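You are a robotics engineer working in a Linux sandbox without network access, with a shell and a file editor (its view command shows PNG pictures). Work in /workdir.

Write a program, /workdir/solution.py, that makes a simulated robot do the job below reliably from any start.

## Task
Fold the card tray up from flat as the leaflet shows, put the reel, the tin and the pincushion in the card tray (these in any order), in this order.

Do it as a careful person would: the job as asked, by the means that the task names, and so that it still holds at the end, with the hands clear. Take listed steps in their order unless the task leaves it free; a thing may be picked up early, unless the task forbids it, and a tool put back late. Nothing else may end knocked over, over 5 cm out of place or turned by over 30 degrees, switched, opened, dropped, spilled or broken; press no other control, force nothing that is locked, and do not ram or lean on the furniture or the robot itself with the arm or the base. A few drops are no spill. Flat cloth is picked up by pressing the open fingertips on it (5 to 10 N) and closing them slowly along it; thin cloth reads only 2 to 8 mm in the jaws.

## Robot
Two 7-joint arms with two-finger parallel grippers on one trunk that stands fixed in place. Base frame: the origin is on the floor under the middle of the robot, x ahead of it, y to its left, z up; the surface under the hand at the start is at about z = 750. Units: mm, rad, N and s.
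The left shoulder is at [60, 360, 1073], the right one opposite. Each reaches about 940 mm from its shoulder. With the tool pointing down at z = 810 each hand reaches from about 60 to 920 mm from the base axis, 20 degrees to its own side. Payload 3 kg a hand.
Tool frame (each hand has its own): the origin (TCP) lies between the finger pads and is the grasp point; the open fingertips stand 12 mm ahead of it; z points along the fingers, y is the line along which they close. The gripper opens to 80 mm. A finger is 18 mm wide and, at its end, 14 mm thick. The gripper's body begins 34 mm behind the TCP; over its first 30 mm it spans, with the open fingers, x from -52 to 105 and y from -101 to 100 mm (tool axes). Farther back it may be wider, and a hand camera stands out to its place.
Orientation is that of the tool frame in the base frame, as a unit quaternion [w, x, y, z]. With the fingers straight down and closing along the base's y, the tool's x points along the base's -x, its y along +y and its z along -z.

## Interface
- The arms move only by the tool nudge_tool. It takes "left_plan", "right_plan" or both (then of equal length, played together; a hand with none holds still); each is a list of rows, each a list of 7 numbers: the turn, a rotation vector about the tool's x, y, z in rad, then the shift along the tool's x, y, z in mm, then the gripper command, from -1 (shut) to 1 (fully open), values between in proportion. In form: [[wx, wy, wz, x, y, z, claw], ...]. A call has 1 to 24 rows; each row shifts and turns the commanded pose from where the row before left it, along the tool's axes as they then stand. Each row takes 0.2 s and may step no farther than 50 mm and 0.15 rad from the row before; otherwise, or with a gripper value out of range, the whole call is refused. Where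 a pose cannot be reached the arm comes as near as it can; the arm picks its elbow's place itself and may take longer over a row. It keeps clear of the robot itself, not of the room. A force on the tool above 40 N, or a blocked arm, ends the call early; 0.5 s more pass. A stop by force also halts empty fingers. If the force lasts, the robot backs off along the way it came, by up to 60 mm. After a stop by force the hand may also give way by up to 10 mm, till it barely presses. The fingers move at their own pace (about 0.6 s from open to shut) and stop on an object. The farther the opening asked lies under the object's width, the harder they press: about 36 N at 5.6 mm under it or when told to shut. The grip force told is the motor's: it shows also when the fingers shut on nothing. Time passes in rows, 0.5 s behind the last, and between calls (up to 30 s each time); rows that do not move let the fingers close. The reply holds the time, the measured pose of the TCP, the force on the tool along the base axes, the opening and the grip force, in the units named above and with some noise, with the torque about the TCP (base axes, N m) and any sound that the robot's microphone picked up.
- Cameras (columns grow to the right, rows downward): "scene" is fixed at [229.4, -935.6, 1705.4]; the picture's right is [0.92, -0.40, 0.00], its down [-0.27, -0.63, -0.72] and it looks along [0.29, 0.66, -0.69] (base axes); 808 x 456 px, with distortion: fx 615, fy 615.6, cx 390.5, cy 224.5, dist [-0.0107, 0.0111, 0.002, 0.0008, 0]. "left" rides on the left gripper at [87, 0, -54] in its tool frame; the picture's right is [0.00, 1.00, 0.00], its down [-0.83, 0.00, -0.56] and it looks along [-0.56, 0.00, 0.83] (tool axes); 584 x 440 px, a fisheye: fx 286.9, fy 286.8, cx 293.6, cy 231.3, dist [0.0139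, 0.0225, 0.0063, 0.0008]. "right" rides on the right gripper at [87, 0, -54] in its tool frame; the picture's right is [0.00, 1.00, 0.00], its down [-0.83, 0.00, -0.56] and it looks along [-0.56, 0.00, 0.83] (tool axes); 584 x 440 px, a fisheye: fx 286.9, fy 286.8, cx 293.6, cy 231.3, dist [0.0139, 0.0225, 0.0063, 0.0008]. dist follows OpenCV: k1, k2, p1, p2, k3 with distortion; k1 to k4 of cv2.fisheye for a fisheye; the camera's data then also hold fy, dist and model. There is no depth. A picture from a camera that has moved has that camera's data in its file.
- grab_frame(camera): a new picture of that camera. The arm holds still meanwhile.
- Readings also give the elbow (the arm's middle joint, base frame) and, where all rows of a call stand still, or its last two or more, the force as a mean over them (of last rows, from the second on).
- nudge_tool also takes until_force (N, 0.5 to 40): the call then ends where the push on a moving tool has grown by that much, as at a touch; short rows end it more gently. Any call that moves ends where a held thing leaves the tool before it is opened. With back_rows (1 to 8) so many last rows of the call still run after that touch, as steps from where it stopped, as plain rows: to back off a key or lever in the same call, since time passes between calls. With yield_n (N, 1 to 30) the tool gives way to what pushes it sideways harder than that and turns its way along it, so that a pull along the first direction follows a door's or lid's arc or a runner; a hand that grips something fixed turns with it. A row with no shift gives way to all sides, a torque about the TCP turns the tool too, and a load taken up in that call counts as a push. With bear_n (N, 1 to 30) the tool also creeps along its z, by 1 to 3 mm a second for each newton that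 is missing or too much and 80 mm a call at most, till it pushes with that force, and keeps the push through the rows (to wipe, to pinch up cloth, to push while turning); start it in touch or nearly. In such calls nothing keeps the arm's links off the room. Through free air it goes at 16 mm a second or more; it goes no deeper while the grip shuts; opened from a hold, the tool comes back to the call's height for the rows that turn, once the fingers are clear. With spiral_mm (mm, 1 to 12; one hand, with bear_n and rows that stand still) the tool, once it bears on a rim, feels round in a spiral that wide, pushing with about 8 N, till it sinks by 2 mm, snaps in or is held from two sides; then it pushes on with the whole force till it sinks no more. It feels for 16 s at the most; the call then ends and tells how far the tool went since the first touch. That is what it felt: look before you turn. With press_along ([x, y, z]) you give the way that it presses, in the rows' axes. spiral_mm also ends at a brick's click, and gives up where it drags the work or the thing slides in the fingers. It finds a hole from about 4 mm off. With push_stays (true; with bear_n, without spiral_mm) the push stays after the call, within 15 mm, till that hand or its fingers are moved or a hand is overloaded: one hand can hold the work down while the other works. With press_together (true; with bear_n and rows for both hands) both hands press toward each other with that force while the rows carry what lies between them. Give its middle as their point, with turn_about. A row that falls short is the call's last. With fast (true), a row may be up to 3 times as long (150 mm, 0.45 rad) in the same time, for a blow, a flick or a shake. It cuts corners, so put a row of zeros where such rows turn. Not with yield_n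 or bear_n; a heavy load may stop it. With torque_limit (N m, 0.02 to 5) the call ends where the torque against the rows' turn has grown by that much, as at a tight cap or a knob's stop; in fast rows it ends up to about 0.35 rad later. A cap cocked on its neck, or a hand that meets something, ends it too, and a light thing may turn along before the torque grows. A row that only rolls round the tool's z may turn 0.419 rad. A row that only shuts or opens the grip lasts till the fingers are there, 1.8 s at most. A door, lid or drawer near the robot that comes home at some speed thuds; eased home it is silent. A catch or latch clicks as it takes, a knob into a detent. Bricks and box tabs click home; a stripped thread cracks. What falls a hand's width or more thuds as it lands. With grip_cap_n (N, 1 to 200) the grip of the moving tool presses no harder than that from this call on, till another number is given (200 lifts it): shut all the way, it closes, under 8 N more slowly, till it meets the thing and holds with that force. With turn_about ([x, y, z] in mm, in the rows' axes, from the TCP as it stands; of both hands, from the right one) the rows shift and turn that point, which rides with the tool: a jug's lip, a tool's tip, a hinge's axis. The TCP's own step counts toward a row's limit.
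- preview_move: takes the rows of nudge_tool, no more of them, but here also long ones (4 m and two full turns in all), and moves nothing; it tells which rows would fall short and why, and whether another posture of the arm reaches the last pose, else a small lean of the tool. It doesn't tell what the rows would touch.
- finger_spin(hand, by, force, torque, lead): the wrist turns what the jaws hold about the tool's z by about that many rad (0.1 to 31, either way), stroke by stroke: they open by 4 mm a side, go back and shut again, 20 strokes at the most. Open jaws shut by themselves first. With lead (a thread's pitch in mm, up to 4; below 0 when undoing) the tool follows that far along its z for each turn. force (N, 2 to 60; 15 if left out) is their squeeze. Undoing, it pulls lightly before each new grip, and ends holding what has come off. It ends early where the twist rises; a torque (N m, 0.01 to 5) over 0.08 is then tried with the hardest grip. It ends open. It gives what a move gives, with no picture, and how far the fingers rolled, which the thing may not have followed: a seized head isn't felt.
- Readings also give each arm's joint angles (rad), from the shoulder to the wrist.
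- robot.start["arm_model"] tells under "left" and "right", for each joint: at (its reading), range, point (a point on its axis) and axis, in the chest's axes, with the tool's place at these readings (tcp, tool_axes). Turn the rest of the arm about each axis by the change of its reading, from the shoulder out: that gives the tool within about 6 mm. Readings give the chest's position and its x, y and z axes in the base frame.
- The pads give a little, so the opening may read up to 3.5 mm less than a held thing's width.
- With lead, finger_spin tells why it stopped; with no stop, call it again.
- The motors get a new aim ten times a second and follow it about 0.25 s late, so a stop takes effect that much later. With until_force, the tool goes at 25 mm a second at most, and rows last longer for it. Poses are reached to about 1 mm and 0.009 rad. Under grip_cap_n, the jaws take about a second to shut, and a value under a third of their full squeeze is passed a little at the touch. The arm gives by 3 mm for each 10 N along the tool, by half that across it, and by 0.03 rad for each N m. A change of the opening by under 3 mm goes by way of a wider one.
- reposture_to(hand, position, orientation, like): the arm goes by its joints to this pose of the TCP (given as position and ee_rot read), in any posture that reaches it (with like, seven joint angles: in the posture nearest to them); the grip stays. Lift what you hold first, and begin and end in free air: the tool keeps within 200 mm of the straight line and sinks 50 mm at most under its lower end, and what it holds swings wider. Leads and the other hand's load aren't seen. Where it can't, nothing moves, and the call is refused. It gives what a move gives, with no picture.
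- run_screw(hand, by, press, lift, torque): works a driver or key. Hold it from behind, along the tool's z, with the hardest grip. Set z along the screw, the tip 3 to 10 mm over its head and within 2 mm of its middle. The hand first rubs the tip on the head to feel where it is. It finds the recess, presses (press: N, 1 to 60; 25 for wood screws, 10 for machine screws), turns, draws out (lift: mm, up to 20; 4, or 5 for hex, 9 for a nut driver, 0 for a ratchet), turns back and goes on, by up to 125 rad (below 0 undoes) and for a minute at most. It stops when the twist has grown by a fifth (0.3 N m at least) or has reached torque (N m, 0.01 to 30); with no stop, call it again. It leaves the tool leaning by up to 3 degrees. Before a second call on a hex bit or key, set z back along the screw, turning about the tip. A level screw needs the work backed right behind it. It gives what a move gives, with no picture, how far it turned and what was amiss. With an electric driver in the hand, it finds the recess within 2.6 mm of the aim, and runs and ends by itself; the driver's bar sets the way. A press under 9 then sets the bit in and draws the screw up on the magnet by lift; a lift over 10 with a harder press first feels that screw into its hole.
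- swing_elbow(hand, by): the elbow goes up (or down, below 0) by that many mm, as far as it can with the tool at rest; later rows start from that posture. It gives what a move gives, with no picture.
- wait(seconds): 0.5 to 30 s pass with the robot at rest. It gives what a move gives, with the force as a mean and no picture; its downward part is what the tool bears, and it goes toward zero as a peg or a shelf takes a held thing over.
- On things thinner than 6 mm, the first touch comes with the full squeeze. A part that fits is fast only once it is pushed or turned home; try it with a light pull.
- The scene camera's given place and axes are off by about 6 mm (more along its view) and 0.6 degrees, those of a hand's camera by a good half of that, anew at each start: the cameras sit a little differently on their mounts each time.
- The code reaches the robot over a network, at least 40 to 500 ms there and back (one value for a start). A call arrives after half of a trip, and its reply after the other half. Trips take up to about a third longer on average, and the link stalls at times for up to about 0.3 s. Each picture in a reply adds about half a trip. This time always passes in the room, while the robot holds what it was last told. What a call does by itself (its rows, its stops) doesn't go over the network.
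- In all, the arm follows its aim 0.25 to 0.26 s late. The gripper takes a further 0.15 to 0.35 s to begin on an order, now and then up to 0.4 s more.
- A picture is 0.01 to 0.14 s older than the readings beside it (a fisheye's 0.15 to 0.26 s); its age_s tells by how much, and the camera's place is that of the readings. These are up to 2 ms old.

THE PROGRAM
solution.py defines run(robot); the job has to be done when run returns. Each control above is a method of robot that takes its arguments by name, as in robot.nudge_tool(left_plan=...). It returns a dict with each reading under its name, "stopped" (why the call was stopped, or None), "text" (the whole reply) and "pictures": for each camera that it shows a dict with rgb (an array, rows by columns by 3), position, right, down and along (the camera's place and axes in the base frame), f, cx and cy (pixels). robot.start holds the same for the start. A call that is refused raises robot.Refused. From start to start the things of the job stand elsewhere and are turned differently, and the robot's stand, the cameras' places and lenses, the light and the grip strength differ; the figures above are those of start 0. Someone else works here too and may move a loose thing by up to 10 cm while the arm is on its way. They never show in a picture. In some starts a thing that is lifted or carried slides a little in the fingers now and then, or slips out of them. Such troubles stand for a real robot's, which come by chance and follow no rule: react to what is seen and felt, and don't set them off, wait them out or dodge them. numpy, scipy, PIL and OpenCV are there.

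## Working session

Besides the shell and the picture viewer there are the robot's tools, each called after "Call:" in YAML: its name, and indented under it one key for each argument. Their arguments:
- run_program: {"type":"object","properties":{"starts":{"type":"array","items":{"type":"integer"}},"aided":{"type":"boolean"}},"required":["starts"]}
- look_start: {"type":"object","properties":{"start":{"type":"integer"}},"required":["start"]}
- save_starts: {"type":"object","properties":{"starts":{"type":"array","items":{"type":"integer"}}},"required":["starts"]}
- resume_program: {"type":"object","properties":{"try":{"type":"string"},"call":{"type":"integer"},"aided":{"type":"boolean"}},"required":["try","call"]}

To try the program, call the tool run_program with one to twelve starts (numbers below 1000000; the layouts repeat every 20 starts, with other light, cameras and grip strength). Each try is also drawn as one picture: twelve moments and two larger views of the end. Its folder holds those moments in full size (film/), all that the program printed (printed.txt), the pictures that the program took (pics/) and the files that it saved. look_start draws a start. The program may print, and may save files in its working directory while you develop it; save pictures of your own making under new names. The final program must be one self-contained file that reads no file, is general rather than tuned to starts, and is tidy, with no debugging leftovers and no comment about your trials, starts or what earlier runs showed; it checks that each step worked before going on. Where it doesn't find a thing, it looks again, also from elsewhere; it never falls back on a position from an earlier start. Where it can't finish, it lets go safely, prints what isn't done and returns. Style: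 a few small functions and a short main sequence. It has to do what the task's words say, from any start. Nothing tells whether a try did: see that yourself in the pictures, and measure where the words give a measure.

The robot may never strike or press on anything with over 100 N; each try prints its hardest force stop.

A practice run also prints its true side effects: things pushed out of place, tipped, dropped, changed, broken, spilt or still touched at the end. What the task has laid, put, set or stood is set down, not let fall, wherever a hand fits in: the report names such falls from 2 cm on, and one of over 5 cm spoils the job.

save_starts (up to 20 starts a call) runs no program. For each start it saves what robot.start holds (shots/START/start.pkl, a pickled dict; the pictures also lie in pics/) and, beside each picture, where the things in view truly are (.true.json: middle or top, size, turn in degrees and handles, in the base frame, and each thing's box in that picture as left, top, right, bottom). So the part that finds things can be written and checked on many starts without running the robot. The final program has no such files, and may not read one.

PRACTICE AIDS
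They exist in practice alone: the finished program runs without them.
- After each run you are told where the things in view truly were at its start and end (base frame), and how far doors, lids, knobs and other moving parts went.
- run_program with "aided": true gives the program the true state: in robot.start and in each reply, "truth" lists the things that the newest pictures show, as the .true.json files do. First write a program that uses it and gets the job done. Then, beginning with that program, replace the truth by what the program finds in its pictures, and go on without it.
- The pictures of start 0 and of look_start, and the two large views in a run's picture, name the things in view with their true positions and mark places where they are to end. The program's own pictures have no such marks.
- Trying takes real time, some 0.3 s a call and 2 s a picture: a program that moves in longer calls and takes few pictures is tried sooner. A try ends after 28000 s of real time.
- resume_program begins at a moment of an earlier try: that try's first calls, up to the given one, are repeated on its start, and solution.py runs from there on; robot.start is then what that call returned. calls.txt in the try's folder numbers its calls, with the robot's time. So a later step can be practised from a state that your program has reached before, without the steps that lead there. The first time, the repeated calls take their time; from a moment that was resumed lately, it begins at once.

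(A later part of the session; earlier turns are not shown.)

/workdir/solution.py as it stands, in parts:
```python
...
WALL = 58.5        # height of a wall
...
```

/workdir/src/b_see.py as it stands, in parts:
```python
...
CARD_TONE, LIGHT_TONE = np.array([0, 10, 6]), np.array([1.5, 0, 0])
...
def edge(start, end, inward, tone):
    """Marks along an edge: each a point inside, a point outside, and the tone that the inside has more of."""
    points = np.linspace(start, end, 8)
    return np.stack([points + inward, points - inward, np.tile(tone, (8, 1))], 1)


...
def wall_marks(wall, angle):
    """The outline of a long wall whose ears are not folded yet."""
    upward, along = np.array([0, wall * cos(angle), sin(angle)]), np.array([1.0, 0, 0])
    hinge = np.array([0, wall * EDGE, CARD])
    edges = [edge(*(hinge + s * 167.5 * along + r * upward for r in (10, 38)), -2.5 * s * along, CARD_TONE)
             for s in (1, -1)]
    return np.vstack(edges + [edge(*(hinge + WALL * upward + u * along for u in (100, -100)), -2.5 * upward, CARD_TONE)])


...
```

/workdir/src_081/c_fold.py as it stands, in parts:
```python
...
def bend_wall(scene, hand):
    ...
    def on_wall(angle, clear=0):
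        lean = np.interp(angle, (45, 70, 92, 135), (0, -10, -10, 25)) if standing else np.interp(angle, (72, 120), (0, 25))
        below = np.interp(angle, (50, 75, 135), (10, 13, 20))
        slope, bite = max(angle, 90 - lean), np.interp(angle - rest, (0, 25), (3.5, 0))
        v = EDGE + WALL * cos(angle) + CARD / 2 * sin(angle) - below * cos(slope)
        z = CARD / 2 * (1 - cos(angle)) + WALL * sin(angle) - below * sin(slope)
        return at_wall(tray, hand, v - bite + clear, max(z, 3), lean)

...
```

```bash
cd /workdir && cat src/d_things.py src/z_dbg.py
```

```text
# ---------------------------------------------------------------- making room

# Boxes about the tray's middle that the card and the hands sweep: half length, half width, underside.
SLIDING = ((233, 69, 0), (195, 127, 0), (215, 195, 44), (292, 120, 44))
FOLDING = ((272, 75, 0), (175, 135, 0), (62, 200, 0), (355, 35, 44), (275, 110, 44), (105, 175, 44), (30, 250, 44))
# (u, v) of the farthest points that the card and the hands reach, and of those that need the table.
REACHES = np.array([(235, 65), (170, 112), (160, 145), (325, 5), (90, 147), (15, 222)])
FOOTING = np.array([(47, 155), (255, 0), (110, 70)])


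def in_the_way(name, point, route, margin):
    """Would the thing, at this point, hinder sliding the blank along the route or folding it at the end?"""
    radius, height = THINGS[name][:2]
    for frame, boxes in [(f, SLIDING) for f in route if len(route) > 1] + [(route[-1], FOLDING)]:
        u, v, _ = abs(frame.local(point))
        if any(np.hypot(max(0, u - a), max(0, v - b)) < radius + margin and height > z for a, b, z in boxes):
            return True
    return False


def choose_spot(scene):
    """Where to fold: clear of all else, and so placed and turned that each arm has a long wall of its own."""
    def lack(kind, frame, points):
        u, v = np.vstack([points * signs for signs in itertools.product((1, -1), repeat=2)]).T
        return max(0, 14 - scene.table.room(kind, frame.at(u, v, 0)).min())

    def cost(spot):
        route = scene.tray.route(spot)
        crowded = sum(in_the_way(name, point, route[::3] + [spot], 20) for name, point in scene.things.items())
        return (8 * lack("leaflet", spot, REACHES) + 3 * lack("top", spot, FOOTING) + 60 * crowded
                + ((spot.centre[0] - 540) / 12) ** 2 + 0.5 * abs(spot.yaw - scene.tray.yaw))

    return min((Frame((x, y), yaw) for x in range(420, 665, 5) for y, yaw in ((45, 55), (-45, 125))), key=cost)


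def choose_parking(scene, name, hand, route):
    """The nearest free place on the table for a thing that is in the way."""
    points = grid((300, 800), (-700, 700), 15.0).reshape(-1, 3)
    points = points[(scene.table.room("top", points) > 55) & (scene.table.room("leaflet", points) > 120)]
    points = points[SIDE[hand] * (points[:, 1] - scene.things[name][1]) > -60]
    for point in sorted(points, key=lambda p: apart(p, scene.things[name])):
        if (NEAREST + 30 < apart(point, shoulder(hand)) < 720 and not in_the_way(name, point, route, 45)
                and all(apart(point, p) > 95 for other, p in scene.things.items() if other != name)):
            return point
    raise Trouble(f"there is no room for the {name}")


def clear_space(scene, spot=None):
    """Find the tray, and set aside whatever stands in the way of the work on it."""
    while True:
        tray = scene.locate_tray()
        route = tray.route(spot) if spot else [tray]
        blocking = [name for name, point in scene.things.items() if in_the_way(name, point, route, 20 if spot else 0)
                    and not any(SIDE[hand] * tray.local(point)[0] > END + 25 for hand in scene.closed)]
        if not blocking:
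            return tray
        for name in sorted(blocking, key=lambda n: -apart(scene.things[n], tray.centre)):
            attempt(set_aside, scene, name, route)


# ---------------------------------------------------------------- the things

def hand_for(scene, name):
    if name not in scene.things:
        scene.search(name)
    return "left" if scene.things[name][1] > 0 else "right"


def gap(scene, name, point, inside=False):
    """The room between a point, inside the tray or outside it, and the nearest other thing or wall."""
    gaps = [apart(point, p) - THINGS[n][0] for n, p in scene.things.items() if n != name]
    return min(gaps + [(-1 if inside else 1) * scene.tray.outside(point) - 4 if scene.closed else 99])


def finger_room(scene, name, point, axes):
    """The room that is left around the fingers, with the thing between them at this point."""
    fingers = [point + (THINGS[name][0] + k) * way * axes[:, 1] for k in (15, 28) for way in (1, -1)]
    return min(gap(scene, name, f, scene.tray.outside(point) < 0) for f in fingers) - 11


def lean_for(hand, point):
    """The lean of the tool that it takes to reach a very far or a very near point."""
    lean = np.interp(apart(point, shoulder(hand)), (220, 330, 770, 870), (-26, 0, 0, 24))
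    return lean if abs(lean) > 4 else 0


def grasp_heading(scene, name, hand, point):
    """A heading that keeps the fingers off the thing's neighbours, and the hand off the leaflet."""
    def merit(heading):
        body = point + np.array([(0, 100, 0), (0, -100, 0), (105, 0, 0), (-50, 0, 0)]) @ facing(heading).T
        room = min(20, finger_room(scene, name, point, facing(heading)), scene.table.room("leaflet", body).min() - 20)
        return room - abs(heading - usual) / 30

    usual, choices = heading_of(hand, SIDE[hand] * scene.tray.u), 180 - SIDE[hand] * np.arange(-60, 151, 10)
    if lean_for(hand, point):
        usual = heading_of(hand, shoulder(hand) - point)
        choices = usual + np.arange(-20, 21, 10)
    return max(choices, key=merit)


def locate_thing(scene, name):
    """Find the thing from close by. Returns the hand for it, its place and the heading to grasp it with."""
    for _ in range(4):
        hand = hand_for(scene, name)
        guess = scene.things[name]
        scene.look(hand, guess, grasp_heading(scene, name, hand, guess))
        if not scene.shows(name):
            scene.search(name)
        elif apart(scene.things[name], guess) < 40:
            return hand, scene.things[name], grasp_heading(scene, name, hand, scene.things[name])
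    raise Trouble(f"the {name} is not found from close by")


def holds(arms, hand):
    return 22 < arms.width(hand) < 58 and arms.reply[hand + "_finger_force"] > 5


def pick_up(scene, name, hand, point, heading):
    """Grasp the thing from above and lift it a little."""
    arms, axes = scene.arms, facing(heading, lean_for(hand, point))
    expect(scene.tray.outside(point) > 0 or finger_room(scene, name, point, axes) > -12,
           f"the fingers have no room beside the {name}")
    arms.travel({hand: (point + UP * 125, axes, min(80, 2 * THINGS[name][0] + 34))})
    scene.grab(hand)
    expect(scene.shows(name) and apart(scene.things[name], point) < 9, f"the {name} has moved")
    arms.go(hand, (point + UP * 75, None, None))
    arms.lower({hand: [(point + UP * GRASP, None, None)] + STAY}, slack=6)
    arms.go(hand, (None, None, 0))
    expect(holds(arms, hand), f"the {name} is not in the jaws")
    scene.load = (name, hand, point)
    arms.go(hand, arms.shifted(hand, 14 * UP), *STAY * 2, step=8)
    expect(holds(arms, hand), f"the {name} has slipped out")


def carry(scene, name, hand, goal, heading):
    """Take the held thing to above the goal: low while the way is free, then over what is in it."""
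    def pose(share, height):
        return (start + share * (goal - start) + UP * (GRASP + height),
                turn(UP, share * (heading - heading_of(hand, axes[:, 0]))) @ axes, None)

    def free(share):
        point, turned, _ = pose(share, 0)
        return (gap(scene, name, point) > THINGS[name][0] + 12 and finger_room(scene, name, point, turned) > 0
                and scene.tray.outside(point) > 0 and scene.table.room("top", point) > 20)

    arms, (start, axes, _) = scene.arms, scene.arms.aim[hand]
    start = np.array([*start[:2], TABLE])
    low = [0, *itertools.takewhile(free, np.linspace(0, 1, 41))][-1]
    height = 14 if low == 1 else 78
    arms.go(hand, pose(low / 2, 14), pose(low, 14), pose(low, height), pose((low + 1) / 2, height), pose(1, height),
            *STAY, step=25)
    expect(holds(arms, hand), f"the {name} has slipped out")
    scene.things[name] = goal


def set_down(scene, name, hand):
    """Lower the held thing till it stands, and open."""
    arms = scene.arms
    arms.go(hand, arms.shifted(hand, -UP * (arms.aim[hand][0][2] - TABLE - GRASP + 6)), step=3, until_force=3)
    expect(arms.position(hand)[2] < TABLE + GRASP + 22, f"the {name} has come down on something")
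    scene.load = None
    arms.go(hand, (None, None, min(80, arms.width(hand) + 14)), *STAY)
    arms.rise([hand])


def set_aside(scene, name, route):
    hand, point, heading = locate_thing(scene, name)
    goal = choose_parking(scene, name, hand, route)
    pick_up(scene, name, hand, point, heading)
    carry(scene, name, hand, goal, heading if lean_for(hand, point) else grasp_heading(scene, name, hand, goal))
    set_down(scene, name, hand)
    locate_thing(scene, name)


def choose_place(scene, name):
    """The thing's own place in the tray or, if another thing is there, the nearest with room."""
    def merit(point):
        return min(8, gap(scene, name, point, True) - radius) - apart(point, scene.tray.at(u, 0, 0)) / 30

    radius, _, u = THINGS[name]
    return max((scene.tray.at(a, b, 0) for a in range(-66, 67, 2) for b in (-10, 0, 10)), key=merit)


def packed(scene):
    return [n for n in scene.seen if len(scene.closed) == 2 and scene.tray.outside(scene.things[n]) < -10]


def put_in(scene, name):
    tray = scene.locate_tray(hand_for(scene, name))
    hand, point, heading = locate_thing(scene, name)
    if lean_for(hand, point):
        set_aside(scene, name, [tray])
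        hand, point, heading = locate_thing(scene, name)
    pick_up(scene, name, hand, point, heading)
    carry(scene, name, hand, choose_place(scene, name), heading_of(hand, SIDE[hand] * tray.u))
    set_down(scene, name, hand)
    scene.locate_tray(hand)
    expect(name in packed(scene), f"the {name} is not in the tray")


# ---------------------------------------------------------------- the job

def let_go_safely(scene):
    """Set a thing down that is still held, from high up back where it came from; then open and rise."""
    arms, load, scene.load = scene.arms, scene.load, None
    if load:
        name, hand, origin = load
        with contextlib.suppress(Trouble):
            arms.go(hand, *STAY * 3)
            if holds(arms, hand) and arms.position(hand)[2] > TABLE + GRASP + 20:
                arms.rise([hand], GRASP + 78)
                arms.go(hand, (origin + UP * (GRASP + 78), None, None), step=25)
            scene.things[name] = np.array([*arms.position(hand)[:2], TABLE])
            if holds(arms, hand):
                set_down(scene, name, hand)
    with contextlib.suppress(Trouble):
        arms.let_go()


def attempt(step, scene, *details):
    """Do a step; where it goes wrong, let go and begin it again."""
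    for left in reversed(range(6)):
        try:
            return step(scene, *details)
        except Trouble as trouble:
            print(f"{step.__name__}: {trouble}")
            let_go_safely(scene)
            if not left:
                raise


def get_bearings(scene):
    scene.survey()
    scene.tray = scene.table.find_blank()
    for hand in HANDS:
        scene.calibrate(hand)


def fold_tray(scene):
    spot = choose_spot(scene)
    attempt(slide_blank, scene, spot)
    attempt(crease_walls, scene, [(27, 24)], 0)
    attempt(crease_walls, scene, [(26, 16), (18, 32)], 13)
    for step in (bend_wall, fold_ears):
        for hand in (spot.near, spot.far):
            attempt(step, scene, hand)
    attempt(close_end, scene, spot.near)
    attempt(pull_tray, scene, spot.near)
    attempt(close_end, scene, spot.far)


def fill_tray(scene):
    """Put in each thing that is not seen in the tray, the nearest first; one that fails holds up no other."""
    for name in 2 * sorted(THINGS, key=lambda n: scene.tray.outside(scene.things.get(n, np.zeros(3)))):
        if name not in packed(scene):
            with contextlib.suppress(Trouble):
                attempt(put_in, scene, name)


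def run(robot):
    scene = Scene(Arms(robot))
    with contextlib.suppress(Trouble):
        attempt(get_bearings, scene)
        fold_tray(scene)
        fill_tray(scene)
    undone = [f"the {name} is not in the tray" for name in THINGS if name not in packed(scene)]
    if len(scene.closed) < 2:
        undone.insert(0, "the tray is not folded")
    print("Not done: " + "; ".join(undone) if undone else "The tray is folded and the three things are in it.")

# ================= debug layer
import json as _json, time as _time
np.set_printoptions(precision=1,suppress=True,linewidth=170)
VERBOSE=False; _T={}; _log=open('log.txt','w'); _shots=[]; _jl=open('joints.txt','w')
def _p(*a): print(*a,file=_log,flush=True)
def _take(rep):
    t=rep.get('truth')
    if t:
        if isinstance(t,dict): t=t.get('things',t)
        for x in _T.values(): x['old']=True
        for x in t: _T[x['name']]=x
def _angles():
    return ' '.join(''.join(w[0] for w in n[10:].split()).upper()+'=%d'%t['now']+('?' if t.get('old') else '') for n,t in sorted(_T.items()) if 'now' in t and abs(t['now'])>0.9)
class _Robot:
    def __init__(s,r): s.r=r; s.start=r.start; s.Refused=r.Refused; s.n=0; _take(r.start); s.scene=None
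    def nudge_tool(s,**k):
        import sys
        f=sys._getframe(1); names=[]
        while f:
            if f.f_code.co_name not in ('send','move','go','both','attempt','<lambda>','<dictcomp>','<listcomp>','run','_run0','w'): names.append(f.f_code.co_name)
            f=f.f_back
        rep=s.r.nudge_tool(**k); s.n+=1; F=s.scene.tray or Frame((0,0),0)
        ex=[l[:200] for l in rep['text'].split('\n') if not l.startswith(('stops so far','left_','right_','clock','chest','left joints allow','right joints allow')) and 'as much as was asked' not in l]
        _p(s.n,'<'.join(names[:2]),{a:(round(b,1) if isinstance(b,float) else b) for a,b in k.items() if 'plan' not in a and a!='press_along'} or '',' | '.join(f"{h[0]}{'*' if h+'_plan' in k else ''} p{F.local(np.array(rep[h+'_position']))} F{np.array(rep[h+'_contact_force'])@F.axes} w{rep[h+'_grip_width']} g{rep[h+'_finger_force']:.0f}" for h in HANDS),ex or '')
        print(s.n,names[0],*rep['left_joint angles'],*rep['right_joint angles'],*rep['left_elbow'],*rep['right_elbow'],file=_jl,flush=True)
        return rep
    def reposture_to(s,**k):
        h=k['hand']; old=s.scene.arms.reply
        try: rep=s.r.reposture_to(**k)
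        except s.Refused as e: _p('   REPOSTURE refused',k,e); raise
        s.n+=1; _p(s.n,'reposture',h,np.round(old[h+'_joint angles'],2).tolist(),'->',np.round(rep[h+'_joint angles'],2).tolist(),'err',np.array(rep[h+'_position'])-k['position'],'dt %.1f'%(rep['clock']-old['clock']),rep['stopped'] or '',rep['text'] if VERBOSE else ''); return rep
    def grab_frame(s,camera):
        rep=s.r.grab_frame(camera=camera); s.n+=1; _take(rep); sc=s.scene
        d=rep['pictures'][camera]; cv2.imwrite(f'shot_{s.n:03d}.png',np.asarray(d['rgb'])[...,::-1])
        _json.dump({'cam':{k:(np.asarray(v).tolist()) for k,v in d.items() if k!='rgb'},'hand':camera,'truth':_T,'closed':sc.closed,'shift':(sc.arms.axes(camera)@sc.error[camera]).tolist() if camera in HANDS else 0,'guess':[*sc.tray.centre[:2],sc.tray.yaw] if sc.tray else None},open(f'shot_{s.n:03d}.json','w'))
        _p(s.n,'LOOK',camera,_angles()); return rep
_S0=Scene.__init__
def _init(s,arms): _S0(s,arms); arms.robot.scene=s
Scene.__init__=_init
_fit0=fit_marks; CHEAT=False
def fit_marks(picture,guess,marks,reach):
    F,fit=_fit0(picture,guess,marks,reach); t=_T.get('card tray')
    e=f" err {(F.centre-t['centre'])@F.axes[:,:2]} {(F.yaw-t['yaw']+90)%180-90:.1f}" if t else ''
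    _p('   FIT',reach,F.centre[:2],round(F.yaw,1),round(fit,2),e)
    return F,fit
_ef0=Scene.ears_folded
def _ef(s,hand):
    _p('   EARS',[[round(float(max(contrast(s.picture,s.tray,ear_marks(h,wall,*a))[0] for a in itertools.product(range(65,90,5),range(70,110,4)))),2) for wall in (1,-1)] for h in (hand,OTHER[hand])]); return _ef0(s,hand)
Scene.ears_folded=_ef
_wa0=Scene.wall_angle
def _wa(s,hand):
    a=_wa0(s,hand); _p('   WALL',hand,a,round(float(contrast(s.picture,s.tray,wall_marks(s.tray.wall[hand],a))[0]),2)); return a
Scene.wall_angle=_wa
_sh0=Scene.shows
def _sh(s,name,*a):
    r=_sh0(s,name,*a); t=_T.get(name); _p('   SHOWS',name,r,s.things[name][:2],'err',(s.things[name]-t['centre'])[:2] if t and not t.get('old') else None, 'tilt %s'%t.get('tilt') if t and t.get('tilt') else ''); return r
Scene.shows=_sh
_att0=attempt
def attempt(step,scene,*d):
    _p('=====',step.__name__,[x for x in d if isinstance(x,(str,bool))],'t',scene.arms.reply['clock'],{n:p[:2] for n,p in scene.things.items()},*[f'{x.centre[:2]} {x.yaw}' for x in d if isinstance(x,Frame)])
    return _att0(step,scene,*d)
_e0=Trouble.__init__
def _einit(s,*a): _e0(s,*a); _p('   TROUBLE',*a)
Trouble.__init__=_einit
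_run0=run
def run(robot): _run0(_Robot(robot))
```

```bash
cd /workdir && cat dev/y0.py dev/res.py dev/l.sh dev/sum.sh; ls runs/083_start14 runs/083_start14/pics | head -60; cat runs/083_start14/printed.txt | head -30; awk 'length>120{print FILENAME": "FNR}' src/[a-d]*.py
```

```text
def full(robot,tag='',cams=('scene',)):
    for c in cams:
        rep=robot.r.grab_frame(camera=c); _take(rep); robot.n+=1
        cv2.imwrite(f'peek_{robot.n:03d}_{c}.png',np.asarray(rep['pictures'][c]['rgb'])[...,::-1])
    t=_T['card tray']; A={''.join(w[0] for w in n[10:].split()).upper():t['now'] for n,t in sorted(_T.items()) if 'now' in t and abs(t['now'])>0.9}
    ex=''
    for s in 'LR':
        if s+'IW' in A and s+'WT' in A:
            a=np.cumsum([A.get(s+k,0) for k in ('OW','WT','IW')]); L=(58.5,7.2,58.4)
            ex+=f' {s}tab u={108+sum(l*cos(x) for l,x in zip(L,a)):.1f} z={1.4+sum(l*sin(x) for l,x in zip(L,a)):.1f}'
    _p('FULL',tag,t['centre'][:2],t['yaw'],' '.join(f'{k}={v:.1f}' for k,v in A.items()),ex)
# res.py RUNDIR CALL : prints a _setup(robot) that restores the scene as it was at that call
import sys,glob,json,re,numpy as np
d,call=sys.argv[1],int(sys.argv[2]); err={}; last=None
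for f in sorted(glob.glob(d+'/shot_*.json')):
    n=int(re.findall(r'shot_(\d+)',f)[0]); j=json.load(open(f))
    if j['hand']=='scene': continue
    c=j['cam']; A=np.column_stack([c['right'],c['down'],c['along']]); B=np.array([[0,1,0],[-.83,0,-.56],[-.56,0,.83]]).T
    if n<=call: last=j
    if n<=max(call,30): err[j['hand']]=np.round((A@B.T).T@np.array(j['shift']),2).tolist()
t=last['truth']; T=t.get('card tray') or {'centre':last['guess'][:2],'yaw':last['guess'][2]}
things={n:[*np.round(t[n]['centre'][:2],1).tolist(),750.0] for n in ('reel','tin','pincushion') if n in t}
print(f'''
def peek(robot): robot.grab_frame(camera='scene')
def _setup(robot,survey=True):
    scene=Scene(Arms(robot)); scene.error={{h:np.array(e) for h,e in {err}.items()}}
    scene.tray=Frame({np.round(T['centre'][:2],1).tolist()},{T['yaw']}); scene.flat=False; scene.closed={last['closed']}
    if survey: scene.survey()
    scene.things={{n:np.array(p) for n,p in {things}.items()}} or scene.things
    return scene,scene.arms
''')
#!/bin/bash
# l.sh [dir] : compact log of the newest (or given) run
d=${1:-$(ls -d /workdir/runs/* | tail -1)}
grep -v SHOWS $d/log.txt | sed -E "s/<module><_run_code//; s/<<module>//; s/<close_end//; s/'//g; s/ +/ /g; s/\[ /[/g; s/ LBE=[0-9]+ LFE=[0-9]+//" | cut -c1-${W:-190}
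#!/bin/bash
# sum.sh RUN : short account of each start
for d in /workdir/runs/$1_start*; do echo "## $d"; grep -E "=====|TROUBLE|out of reach|stopped in|refused|thud|EARS" $d/log.txt | sed -E 's/\{.reel.*\}//; s/ l\*? p\[.*g[0-9]+ \[/ [/; s/the force on the tool passed its limit at/F>/; s/\(the readings are.*//' | awk '/=====/{s=$2 $3; next} /EARS/{split($0,a,/[][, ]+/); if(a[3]<0.55||a[4]<0.55) print "  ",s,$0; next} {print "  ",s,$0}' | cut -c1-200; echo "   set_aside: $(grep -c '===== set_aside' $d/log.txt); $(grep LOOK $d/log.txt | tail -1 | cut -d' ' -f4-)"; tail -1 $d/printed.txt; done
runs/083_start14:
calls.txt
film
film.png
joints.txt
log.txt
pics
printed.txt
shot_004.json
shot_004.png
shot_006.json
shot_006.png
shot_009.json
shot_009.png
shot_012.json
shot_012.png
shot_015.json
shot_015.png
shot_025.json
shot_025.png
shot_028.json
shot_028.png
shot_031.json
shot_031.png
shot_042.json
shot_042.png
shot_046.json
shot_046.png
shot_050.json
shot_050.png
solution.py

runs/083_start14/pics:
343_left.json
343_left.png
345_right.json
345_right.png
348_right.json
348_right.png
351_right.json
351_right.png
354_right.json
354_right.png
365_right.json
365_right.png
368_right.json
368_right.png
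371_right.json
371_right.png
383_right.json
383_right.png
387_left.json
387_left.png
391_left.json
391_left.png
Traceback (most recent call last):
  File "solution.py", line 1232, in run
    def run(robot): _run0(_Robot(robot))
                    ~~~~~^^^^^^^^^^^^^^^
  File "solution.py", line 1260, in _run0
    carry(scene,name,hand,tray.at(u,v,0),heading_of(hand,SIDE[hand]*tray.u))
    ~~~~~^^^^^^^^^^^^^^^^^^^^^^^^^^^^^^^^^^^^^^^^^^^^^^^^^^^^^^^^^^^^^^^^^^^
  File "solution.py", line 1046, in carry
    arms.go(hand, pose(low / 2, 14), pose(low, 14), pose(low, height), pose((low + 1) / 2, height), pose(1, height),
    ~~~~~~~^^^^^^^^^^^^^^^^^^^^^^^^^^^^^^^^^^^^^^^^^^^^^^^^^^^^^^^^^^^^^^^^^^^^^^^^^^^^^^^^^^^^^^^^^^^^^^^^^^^^^^^^^
  File "solution.py", line 247, in go
    return self.move({hand: list(points)}, **options)
           ~~~~~~~~~^^^^^^^^^^^^^^^^^^^^^^^^^^^^^^^^^
  File "solution.py", line 239, in move
    expect(resume > 0, why)
    ~~~~~~^^^^^^^^^^^^^^^^^
  File "solution.py", line 44, in expect
    raise Trouble(otherwise)
<run_path>.Trouble: stopped in row 20 (left hand): the held thing left the tool; the commanded pose is now the measured one
src/b_see.py: 166
src/c_fold.py: 101
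```

```bash
cd /workdir && W=220 dev/l.sh runs/083_start14 | tail -70; tail -50 runs/083_start14/calls.txt | cut -c1-150
```

```text
1 travel<survey l* p[347.6 -123.7 440.4] F[0.9 -0.7 -0.1] w79.7 g0 | r* p[-59.5 194.7 439.5] F[0.3 0. -0.4] w79.6 g0 
2 reposture right [-0.07, -0.52, 0.26, 2.26, 0.13, 1.38, 0.14] -> [0.24, -0.5, 0.01, 2.26, 0.0, 1.37, 0.25] err [0.2 0.1 0.5] dt 1.4 
3 grab<survey l* p[347.6 -123.5 440.4] F[1.1 0.1 0.1] w79.7 g0 | r p[-61.3 196.1 440.5] F[0.4 -0.2 -0.5] w79.6 g0 
4 LOOK left BW=89? LIW=100? LOW=89? LWT=79 RBE=89? RFE=89? RIW=97? ROW=89? RWT=81?
5 grab<survey l p[347.6 -123.5 440.4] F[0.5 0.8 -0.2] w79.7 g0 | r* p[-61.3 196.1 440.5] F[-0.6 0.2 -0.4] w79.6 g0 
6 LOOK right BW=89? LIW=100? LOW=89? LWT=79 RBE=89? RFE=89? RIW=97? ROW=89? RWT=81?
7 travel<look l p[347.6 -123.2 440.5] F[-0.4 -0.1 0.9] w79.7 g0 | r* p[0.6 0.6 201.1] F[0. 0.2 -0.6] w79.6 g0 
8 grab<look l p[347.5 -123.4 440.4] F[-0.1 -0.6 0.1] w79.7 g0 | r* p[0.7 0.5 200.7] F[-0.1 -0. -0.3] w79.6 g0 
9 LOOK right BW=89 FW=85 LBE=89? LFE=89 LIW=100 LOW=89 LWT=79 RBE=89 RFE=89 RIW=97 ROW=89 RWT=81
 FIT 15 [568.5 -91.6] 129.0 0.44 err [-1.6 0.6] 1.0
10 travel<look l p[346.5 -128.6 440.4] F[-0.3 1. 0.2] w79.7 g0 | r* p[-250.2 182. 200.1] F[-0.3 -0.2 -1. ] w79.6 g0 
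11 grab<look l p[346.7 -128.7 440.4] F[0.5 -0.5 0.7] w79.7 g0 | r* p[-250. 181.8 200. ] F[-0.1 -0.3 -1.1] w79.6 g0 
12 LOOK right BW=89 FW=85 LIW=100 LOW=89 LWT=79 RBE=89 RFE=89? RIW=97 ROW=89 RWT=81
13 travel<pick_up l p[346.9 -128.5 440.2] F[-0.2 0.1 1.6] w79.7 g0 | r* p[-249. 181.3 125.4] F[-0.1 -0.3 0.3] w63.5 g0 
14 grab<pick_up l p[346.9 -128.5 440.2] F[0. 0.6 -0.1] w79.7 g0 | r* p[-249. 181.2 125.6] F[-1.1 0. 0.1] w63.5 g0 
15 LOOK right BW=89 FW=85 LIW=100 LOW=89 LWT=79 RBE=89 RFE=89? RIW=97 ROW=89 RWT=81
16 pick_up l p[347.1 -128.4 440.2] F[-0.3 0.3 0.3] w79.7 g0 | r* p[-249.8 180.4 75.5] F[0.9 -0.1 0.9] w63.5 g0 
17 lower<pick_up {until_force: 8} l p[346.9 -128.6 440.2] F[-0.4 0.2 0.7] w79.7 g0 | r* p[-250.1 180.9 34. ] F[-0.2 -0.5 -0.4] w63.5 g0 
18 pick_up l p[346.8 -128.5 440.2] F[-0.3 -0. -0.8] w79.7 g0 | r* p[-250.1 181. 33.9] F[1.2 0.2 0.9] w33.1 g40 
19 pick_up l p[346.9 -128.5 440.2] F[0.7 -0.7 0.3] w79.7 g0 | r* p[-250.3 180.9 47.5] F[-0.3 -0.1 -0.3] w33.1 g40 
20 carry l p[347. -128.5 440.2] F[0.6 0.1 0.4] w79.7 g0 | r* p[0. -60.1 111.8] F[0.1 0.3 -0.6] w33.1 g40 
21 l p[346.9 -128.5 440.2] F[-0.9 0.5 0.8] w79.7 g0 | r* p[-0.3 -60. 111.9] F[0.9 0.3 0.3] w79.8 g0 
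22 rise<travel l p[346.7 -128.6 440.2] F[0.5 -0.3 -0.4] w79.7 g0 | r* p[0.4 -59.2 140.1] F[-0.5 0. 0.4] w79.8 g0 
23 travel<look l p[346.7 -128.6 440.1] F[0.1 0.3 0.2] w79.7 g0 | r* p[-0.3 -0.2 198.9] F[0. -0.8 0.2] w79.8 g0 
24 grab<look l p[346.9 -128.5 440.2] F[0.4 0. 0.6] w79.7 g0 | r* p[-0.1 -0.3 199.3] F[1. 1. 0.4] w79.8 g0 
25 LOOK right BW=89 FW=85 LIW=100 LOW=89 LWT=79 RBE=89? RFE=89 RIW=97 ROW=89 RWT=81
 FIT 15 [568.7 -91.4] 129.2 0.42 err [-1.5 0.3] 1.2
reel {name: reel, centre: [598.0, -68.0, 770.0], size: [34.0, 34.0, 48.0], yaw: -52.0, tilt: 90, foot_top_z: [747.0, 794.0]}
26 travel<look l p[346.3 -129.7 440.2] F[0.3 0.7 -1. ] w79.7 g0 | r* p[-127.8 192. 199.1] F[-0.8 -0. 0.4] w79.8 g0 
27 grab<look l p[346.1 -129.6 440.2] F[0.9 0.8 0.3] w79.7 g0 | r* p[-128. 192.2 199. ] F[-0.1 -0.2 0.9] w79.8 g0 
28 LOOK right BW=89 FW=85 LIW=100 LOW=89 LWT=79 RBE=89 RFE=89? RIW=97 ROW=89 RWT=81
29 travel<pick_up l p[346.4 -129.3 440.4] F[0.9 0.8 -0.1] w79.7 g0 | r* p[-130.8 191.2 125.1] F[1. 0.6 0.5] w79.8 g0 
30 grab<pick_up l p[346.3 -129.8 440.2] F[0. -0.9 -1.1] w79.7 g0 | r* p[-130.5 191. 124.8] F[-0.9 0.1 -0.2] w79.8 g0 
31 LOOK right BW=89 FW=85 LIW=100 LOW=89 LWT=79 RBE=89 RFE=89? RIW=97 ROW=89 RWT=81
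32 pick_up l p[346.6 -129.7 440.2] F[-0.3 -0.7 0.8] w79.7 g0 | r* p[-129.7 191.4 73.6] F[-0.9 0.1 0.5] w79.8 g0 
33 lower<pick_up {until_force: 8} l p[346.3 -129.6 440.2] F[0.4 -0.6 -0.7] w79.7 g0 | r* p[-129.9 191.4 25.8] F[0.5 -0.2 0. ] w79.8 g0 
34 pick_up l p[346.3 -129.6 440.2] F[-1.8 0.2 0. ] w79.7 g0 | r* p[-129.9 191.5 25.7] F[-0.8 -0.6 0.1] w47.3 g40 
35 pick_up l p[346.3 -129.6 440.2] F[0.8 0. -0.1] w79.7 g0 | r* p[-129.2 191.4 39.3] F[-0.2 -0.2 -0.7] w47.6 g40 
36 carry l p[346.3 -129.7 440.2] F[0.1 0.2 -0.6] w79.7 g0 | r* p[-55. 60.4 103.2] F[0.6 -0.6 -0.5] w47.6 g39 
37 l p[346.2 -129.7 440.2] F[0.1 0.7 0.4] w79.7 g0 | r* p[-55.1 60.5 103.2] F[0.5 -0.5 -0.7] w79.5 g0 
38 rise<travel l p[346.1 -129.8 440.1] F[0.3 -0.3 -0.2] w79.7 g0 | r* p[-55.2 60.7 139.2] F[0.2 0.2 0.5] w79.5 g0 
39 travel<look l p[346.3 -129.6 440.2] F[0.2 -0. 0.3] w79.7 g0 | r* p[-0.3 -0. 199.3] F[0.9 -0.2 0.7] w79.5 g0 
40 reposture right [0.88, 0.25, -0.4, 2.1, 0.13, 0.82, -0.29] -> [0.54, 0.23, -0.05, 2.1, 0.01, 0.81, -0.21] err [-0.3 -0.4 0.1] dt 1.5 
41 grab<look l p[346.2 -129.7 440.2] F[0.6 0.8 0.5] w79.7 g0 | r* p[0. 0.5 200. ] F[0.3 -0.6 -0.2] w79.5 g0 
42 LOOK right BW=89 FW=85 LIW=100 LOW=89 LWT=79 RBE=89? RFE=89 RIW=97 ROW=89 RWT=81
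 FIT 15 [568. -91.4] 129.6 0.43 err [-1.1 0.9] 1.6
tin {name: tin, centre: [568.0, -161.0, 778.0], size: [50.0, 50.0, 28.0], yaw: -55.0, tilt: 87, foot_top_z: [742.0, 813.0]}
43 travel<look l* p[379.5 -285.9 202. ] F[0.3 0.3 1.3] w79.7 g0 | r p[-0.3 -0.1 200.1] F[0. 0.4 0.2] w79.5 g0 
44 reposture left [0.51, -0.0, -0.56, 2.42, -0.01, 0.73, -0.92] -> [0.51, -0.0, -0.56, 2.42, -0.01, 0.72, -0.92] err [-0.5 -0.3 0.1] dt 1.8 
45 grab<look l* p[379.8 -286.3 200.1] F[0.9 -0.3 -0.3] w79.7 g0 | r p[-0.5 -0.3 200. ] F[-0.4 0.3 -0.1] w79.5 g0 
46 LOOK left BW=89 FW=85 LIW=100 LOW=89 LWT=79 RBE=89? RFE=89 RIW=97 ROW=89 RWT=81
47 travel<pick_up l* p[380.6 -283.3 125.3] F[0.8 0.2 0.6] w79.7 g0 | r p[-0.4 -0.2 200.2] F[1.3 0.8 0.1] w79.5 g0 
48 reposture left [0.48, 0.18, -0.51, 2.45, 0.17, 0.53, -1.04] -> [-0.03, 0.16, -0.01, 2.45, 0.0, 0.53, -0.92] err [-0.8 0.1 -0.3] dt 1.7 
49 grab<pick_up l* p[380.1 -283. 124.9] F[-0.2 -0.4 -0.3] w79.7 g0 | r p[-0.5 -0.3 200. ] F[-0.1 0.1 -0.2] w79.5 g0 
50 LOOK left BW=89 FW=85 LIW=100 LOW=89 LWT=79 RBE=89? RFE=89 RIW=97 ROW=89 RWT=81
51 pick_up l* p[379.2 -281.5 74.7] F[-0.8 -1.3 0.9] w79.7 g0 | r p[-0.4 -0.2 200. ] F[-0.4 0.2 0. ] w79.5 g0 
52 lower<pick_up {until_force: 8} l* p[380.4 -282.5 23.3] F[0.1 0.1 0.4] w79.7 g0 | r p[-0.5 -0.3 200. ] F[0.2 -0.2 0.4] w79.5 g0 
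53 pick_up l* p[380.4 -282.5 23.3] F[0.6 0.6 0.8] w45.8 g40 | r p[-0.5 -0.3 200. ] F[-0.6 0. -0.3] w79.5 g0 
54 pick_up l* p[379.9 -282.7 37.6] F[0.5 -0.5 -1. ] w45.8 g39 | r p[-0.5 -0.2 200. ] F[0.5 0.3 0.3] w79.5 g0 
55 carry l* p[92.6 -87.4 100.8] F[-1.7 0.9 -1.2] w0.0 g30 | r p[-0.7 -0.2 199.8] F[-0.2 0.3 -0.5] w79.5 g0 [stopped in row 20 (left hand): the held thing left the tool; the commanded pose is now the measured one]
 TROUBLE stopped in row 20 (left hand): the held thing left the tool; the commanded pose is now the measured one
298 570.3 s grab_frame
299 573.2 s nudge_tool
300 574.1 s nudge_tool
301 574.3 s grab_frame
302 577.7 s nudge_tool
303 578.6 s nudge_tool
304 578.8 s grab_frame
305 580.6 s nudge_tool
306 581.5 s nudge_tool
307 581.7 s grab_frame
308 582.9 s nudge_tool
309 585.6 s nudge_tool
310 587.4 s nudge_tool
311 588.9 s nudge_tool
312 593.6 s nudge_tool
313 596.9 s nudge_tool
314 598.0 s nudge_tool
315 601.1 s nudge_tool
316 602.0 s nudge_tool
317 602.2 s grab_frame
318 605.5 s nudge_tool
319 606.3 s nudge_tool
320 606.5 s grab_frame
321 607.7 s nudge_tool
322 608.7 s nudge_tool
323 608.9 s grab_frame
324 610.1 s nudge_tool
325 613.0 s nudge_tool
326 614.8 s nudge_tool
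327 616.3 s nudge_tool
328 619.4 s nudge_tool
329 622.5 s nudge_tool
330 623.8 s nudge_tool
331 626.9 s nudge_tool
332 628.4 s reposture_to
333 629.3 s nudge_tool
334 629.5 s grab_frame
335 632.0 s nudge_tool
336 633.8 s reposture_to
337 634.7 s nudge_tool
338 634.9 s grab_frame
339 636.2 s nudge_tool
340 637.9 s reposture_to
341 638.8 s nudge_tool
342 639.0 s grab_frame
343 640.3 s nudge_tool
344 643.4 s nudge_tool
345 645.4 s nudge_tool
346 646.9 s nudge_tool
347 652.3 s nudge_tool
```

View /workdir/runs/083_start14/shot_042.png

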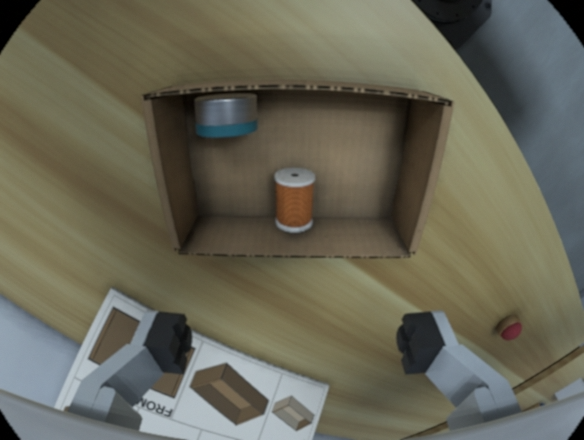

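```bash
cd /workdir && python3 - <<'E'
import re
p='src/b_see.py'; s=open(p).read()
old="""    return np.vstack(edges + [edge(*(hinge + WALL * upward + u * along for u in (100, -100)), -2.5 * upward, CARD_TONE)])
"""
new="""    top = edge(*(hinge + WALL * upward + u * along for u in (100, -100)), -2.5 * upward, CARD_TONE)
    return np.vstack(edges + [top])
"""
assert old in s; open(p,'w').write(s.replace(old,new))
p='src/c_fold.py'; s=open(p).read()
old="""        lean = np.interp(angle, (45, 70, 92, 135), (0, -10, -10, 25)) if standing else np.interp(angle, (72, 120), (0, 25))
"""
new="""        angles, leans = ((45, 70, 92, 135), (0, -10, -10, 25)) if standing else ((72, 120), (0, 25))
        lean = np.interp(angle, angles, leans)
"""
assert old in s; open(p,'w').write(s.replace(old,new))
E
awk 'length>120{print FILENAME": "FNR}' src/[a-d]*.py; dev/y.sh runs/083_start14 46 left dev/y1.py; tail -14 solution.py
```

```text
def full(robot,tag='',cams=('scene',)):
    for c in cams:
        rep=robot.r.grab_frame(camera=c); _take(rep); robot.n+=1
        cv2.imwrite(f'peek_{robot.n:03d}_{c}.png',np.asarray(rep['pictures'][c]['rgb'])[...,::-1])
    t=_T['card tray']; A={''.join(w[0] for w in n[10:].split()).upper():t['now'] for n,t in sorted(_T.items()) if 'now' in t and abs(t['now'])>0.9}
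    ex=''
    for s in 'LR':
        if s+'IW' in A and s+'WT' in A:
            a=np.cumsum([A.get(s+k,0) for k in ('OW','WT','IW')]); L=(58.5,7.2,58.4)
            ex+=f' {s}tab u={108+sum(l*cos(x) for l,x in zip(L,a)):.1f} z={1.4+sum(l*sin(x) for l,x in zip(L,a)):.1f}'
    _p('FULL',tag,t['centre'][:2],t['yaw'],' '.join(f'{k}={v:.1f}' for k,v in A.items()),ex)
def _run0(robot):
    scene,arms=_setup(robot,True)
    fill_tray(scene); print(packed(scene))
```

Call:
resume_program:
  try: "083_start14"
  call: 338
  aided: true

```text
start 14: the program ran to its end; ended at 1498 s after 624 calls; force stops 0; side effects: reel was let fall 4 cm into its place; tin was let fall 5 cm into its place; pincushion was let fall 5 cm into its place; picture: runs/086_start14/film.png
truly, at the start (base frame, mm): card tray middle [574.0, -32.0, 751.0], turned 134.0 degrees; reel middle [596.0, -257.0, 774.0], turned -111.0 degrees; card tray inside top [571.0, -35.0, 753.0], turned 134.0 degrees; tin middle [501.0, -312.0, 764.0], turned -100.0 degrees; pincushion middle [547.0, 384.0, 767.0], turned 36.0 degrees; card tray right front ear middle [547.0, 130.0, 751.0], turned to 0.0 degrees (shut 90.0, open 0.0); card tray left back ear middle [601.0, -194.0, 751.0], turned to 0.0 degrees (shut 90.0, open 0.0); card tray back wall middle [505.0, -99.0, 751.0], turned to 0.0 degrees (shut 90.0, open 0.0); card tray right inner wall middle [433.0, 112.0, 751.0], turned to 0.0 degrees (shut 90.0, open 0.0); card tray right wall top middle [455.0, 89.0, 751.0], turned to 0.0 degrees (shut 90.0, open 0.0); card tray right outer wall middle [477.0, 66.0, 751.0], turned to 0.0 degrees (shut 90.0, open 0.0); card tray front wall middle [642.0, 35.0, 751.0], turned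 to 0.0 degrees (shut 90.0, open 0.0); card tray left outer wall middle [670.0, -130.0, 751.0], turned to 0.0 degrees (shut 90.0, open 0.0); card tray right back ear middle [412.0, -2.0, 751.0], turned to 0.0 degrees (shut 90.0, open 0.0); card tray left wall top middle [693.0, -153.0, 751.0], turned to 0.0 degrees (shut 90.0, open 0.0); card tray left inner wall middle [715.0, -176.0, 751.0], turned to 0.0 degrees (shut 90.0, open 0.0)
truly, at the end (base frame, mm): card tray middle [579.0, -123.0, 751.0], turned 130.0 degrees; reel middle [572.0, -115.0, 770.0], turned -49.0 degrees; card tray inside top [576.0, -125.0, 753.0], turned 130.0 degrees; tin middle [574.0, -183.0, 778.0], turned -72.0 degrees; pincushion middle [538.0, -76.0, 770.0], turned -105.0 degrees; card tray left wall top middle [648.0, -203.0, 810.0], turned to 78.3 degrees (shut 90.0, open 0.0); card tray right wall top middle [511.0, -42.0, 810.0], turned to 81.5 degrees (shut 90.0, open 0.0); card tray back wall middle [528.0, -166.0, 781.0], turned to 89.2 degrees (shut 90.0, open 0.0); card tray front wall middle [632.0, -78.0, 781.0], turned to 84.8 degrees (shut 90.0, open 0.0); card tray left inner wall middle [645.0, -200.0, 782.0], turned to 100.8 degrees (shut 90.0, open 0.0); card tray right inner wall middle [514.0, -45.0, 782.0], turned to 97.7 degrees (shut 90.0, open 0.0); card tray left outer wall middle [650.0, -205.0, 781.0], turned to 89.6 degrees (shut 90.0, open 0.0); card tray right outer wall middle [509.0, -40.0, 781.0], turned to 89.6 degrees (shut 90.0, open 0.0); card tray left back ear middle [619.0, -227.0, 780.0], turned to 89.6 degrees (shut 90.0, open 0.0); card tray right back ear middle [483.0, -67.0, 780.0], turned to 89.6 degrees (shut 90.0, open 0.0); leaflet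 middle [968.0, 30.0, 883.0], turned -89.0 degrees
truly, parts that move: card tray right front ear turns from 90 (shut) to 0 (open) degrees: 0 at the start, 0 to 89.5 on the way, 89.5 at the end; card tray left back ear turns from 90 (shut) to 0 (open) degrees: 0 at the start, 0 to 89.6 on the way, 89.6 at the end; card tray back wall turns from 90 (shut) to 0 (open) degrees: 0 at the start, 0 to 89.4 on the way, 89.2 at the end; card tray right inner wall turns from 90 (shut) to 0 (open) degrees: 0 at the start, 0 to 97.7 on the way, 97.7 at the end; card tray right wall top turns from 90 (shut) to 0 (open) degrees: 0 at the start, 0 to 81.8 on the way, 81.5 at the end; card tray right outer wall turns from 90 (shut) to 0 (open) degrees: 0 at the start, 0 to 89.6 on the way, 89.6 at the end; card tray front wall turns from 90 (shut) to 0 (open) degrees: 0 at the start, 0 to 85.5 on the way, 84.8 at the end; card tray left outer wall turns from 90 (shut) to 0 (open) degrees: 0 at the start, 0 to 89.6 on the way, 89.6 at the end
put_in: the reel is not in the tray
put_in: the reel has moved
put_in: the reel has moved
put_in: the reel has moved
put_in: the reel has moved
put_in: the reel is not in the tray
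put_in: something is in the way of the fingers
put_in: something is in the way of the fingers
put_in: something is in the way of the fingers
put_in: something is in the way of the fingers
put_in: something is in the way of the fingers
put_in: something is in the way of the fingers
put_in: stopped in row 1 (left hand): the held thing left the tool; the commanded pose is now the measured one
put_in: the pincushion is not in the tray
put_in: the pincushion is not in the tray
put_in: the pincushion is not in the tray
put_in: the pincushion is not in the tray
put_in: the pincushion is not in the tray
put_in: the reel is not in the tray
put_in: the reel has moved
put_in: the reel has moved
put_in: the reel has moved
put_in: the reel has moved
put_in: the reel has moved
put_in: something is in the way of the fingers
put_in: something is in the way of the fingers
put_in: something is in the way of the fingers
put_in: something is in the way of the fingers
put_in: something is in the way of the fingers
put_in: something is in the way of the fingers
put_in: the pincushion is not in the tray
put_in: stopped in row 9 (right hand): the held thing left the tool; the commanded pose is now the measured one
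put_in: the pincushion is not in the tray
put_in: the pincushion is not in the tray
put_in: the pincushion is not in the tray
put_in: the pincushion is not in the tray
[]
```

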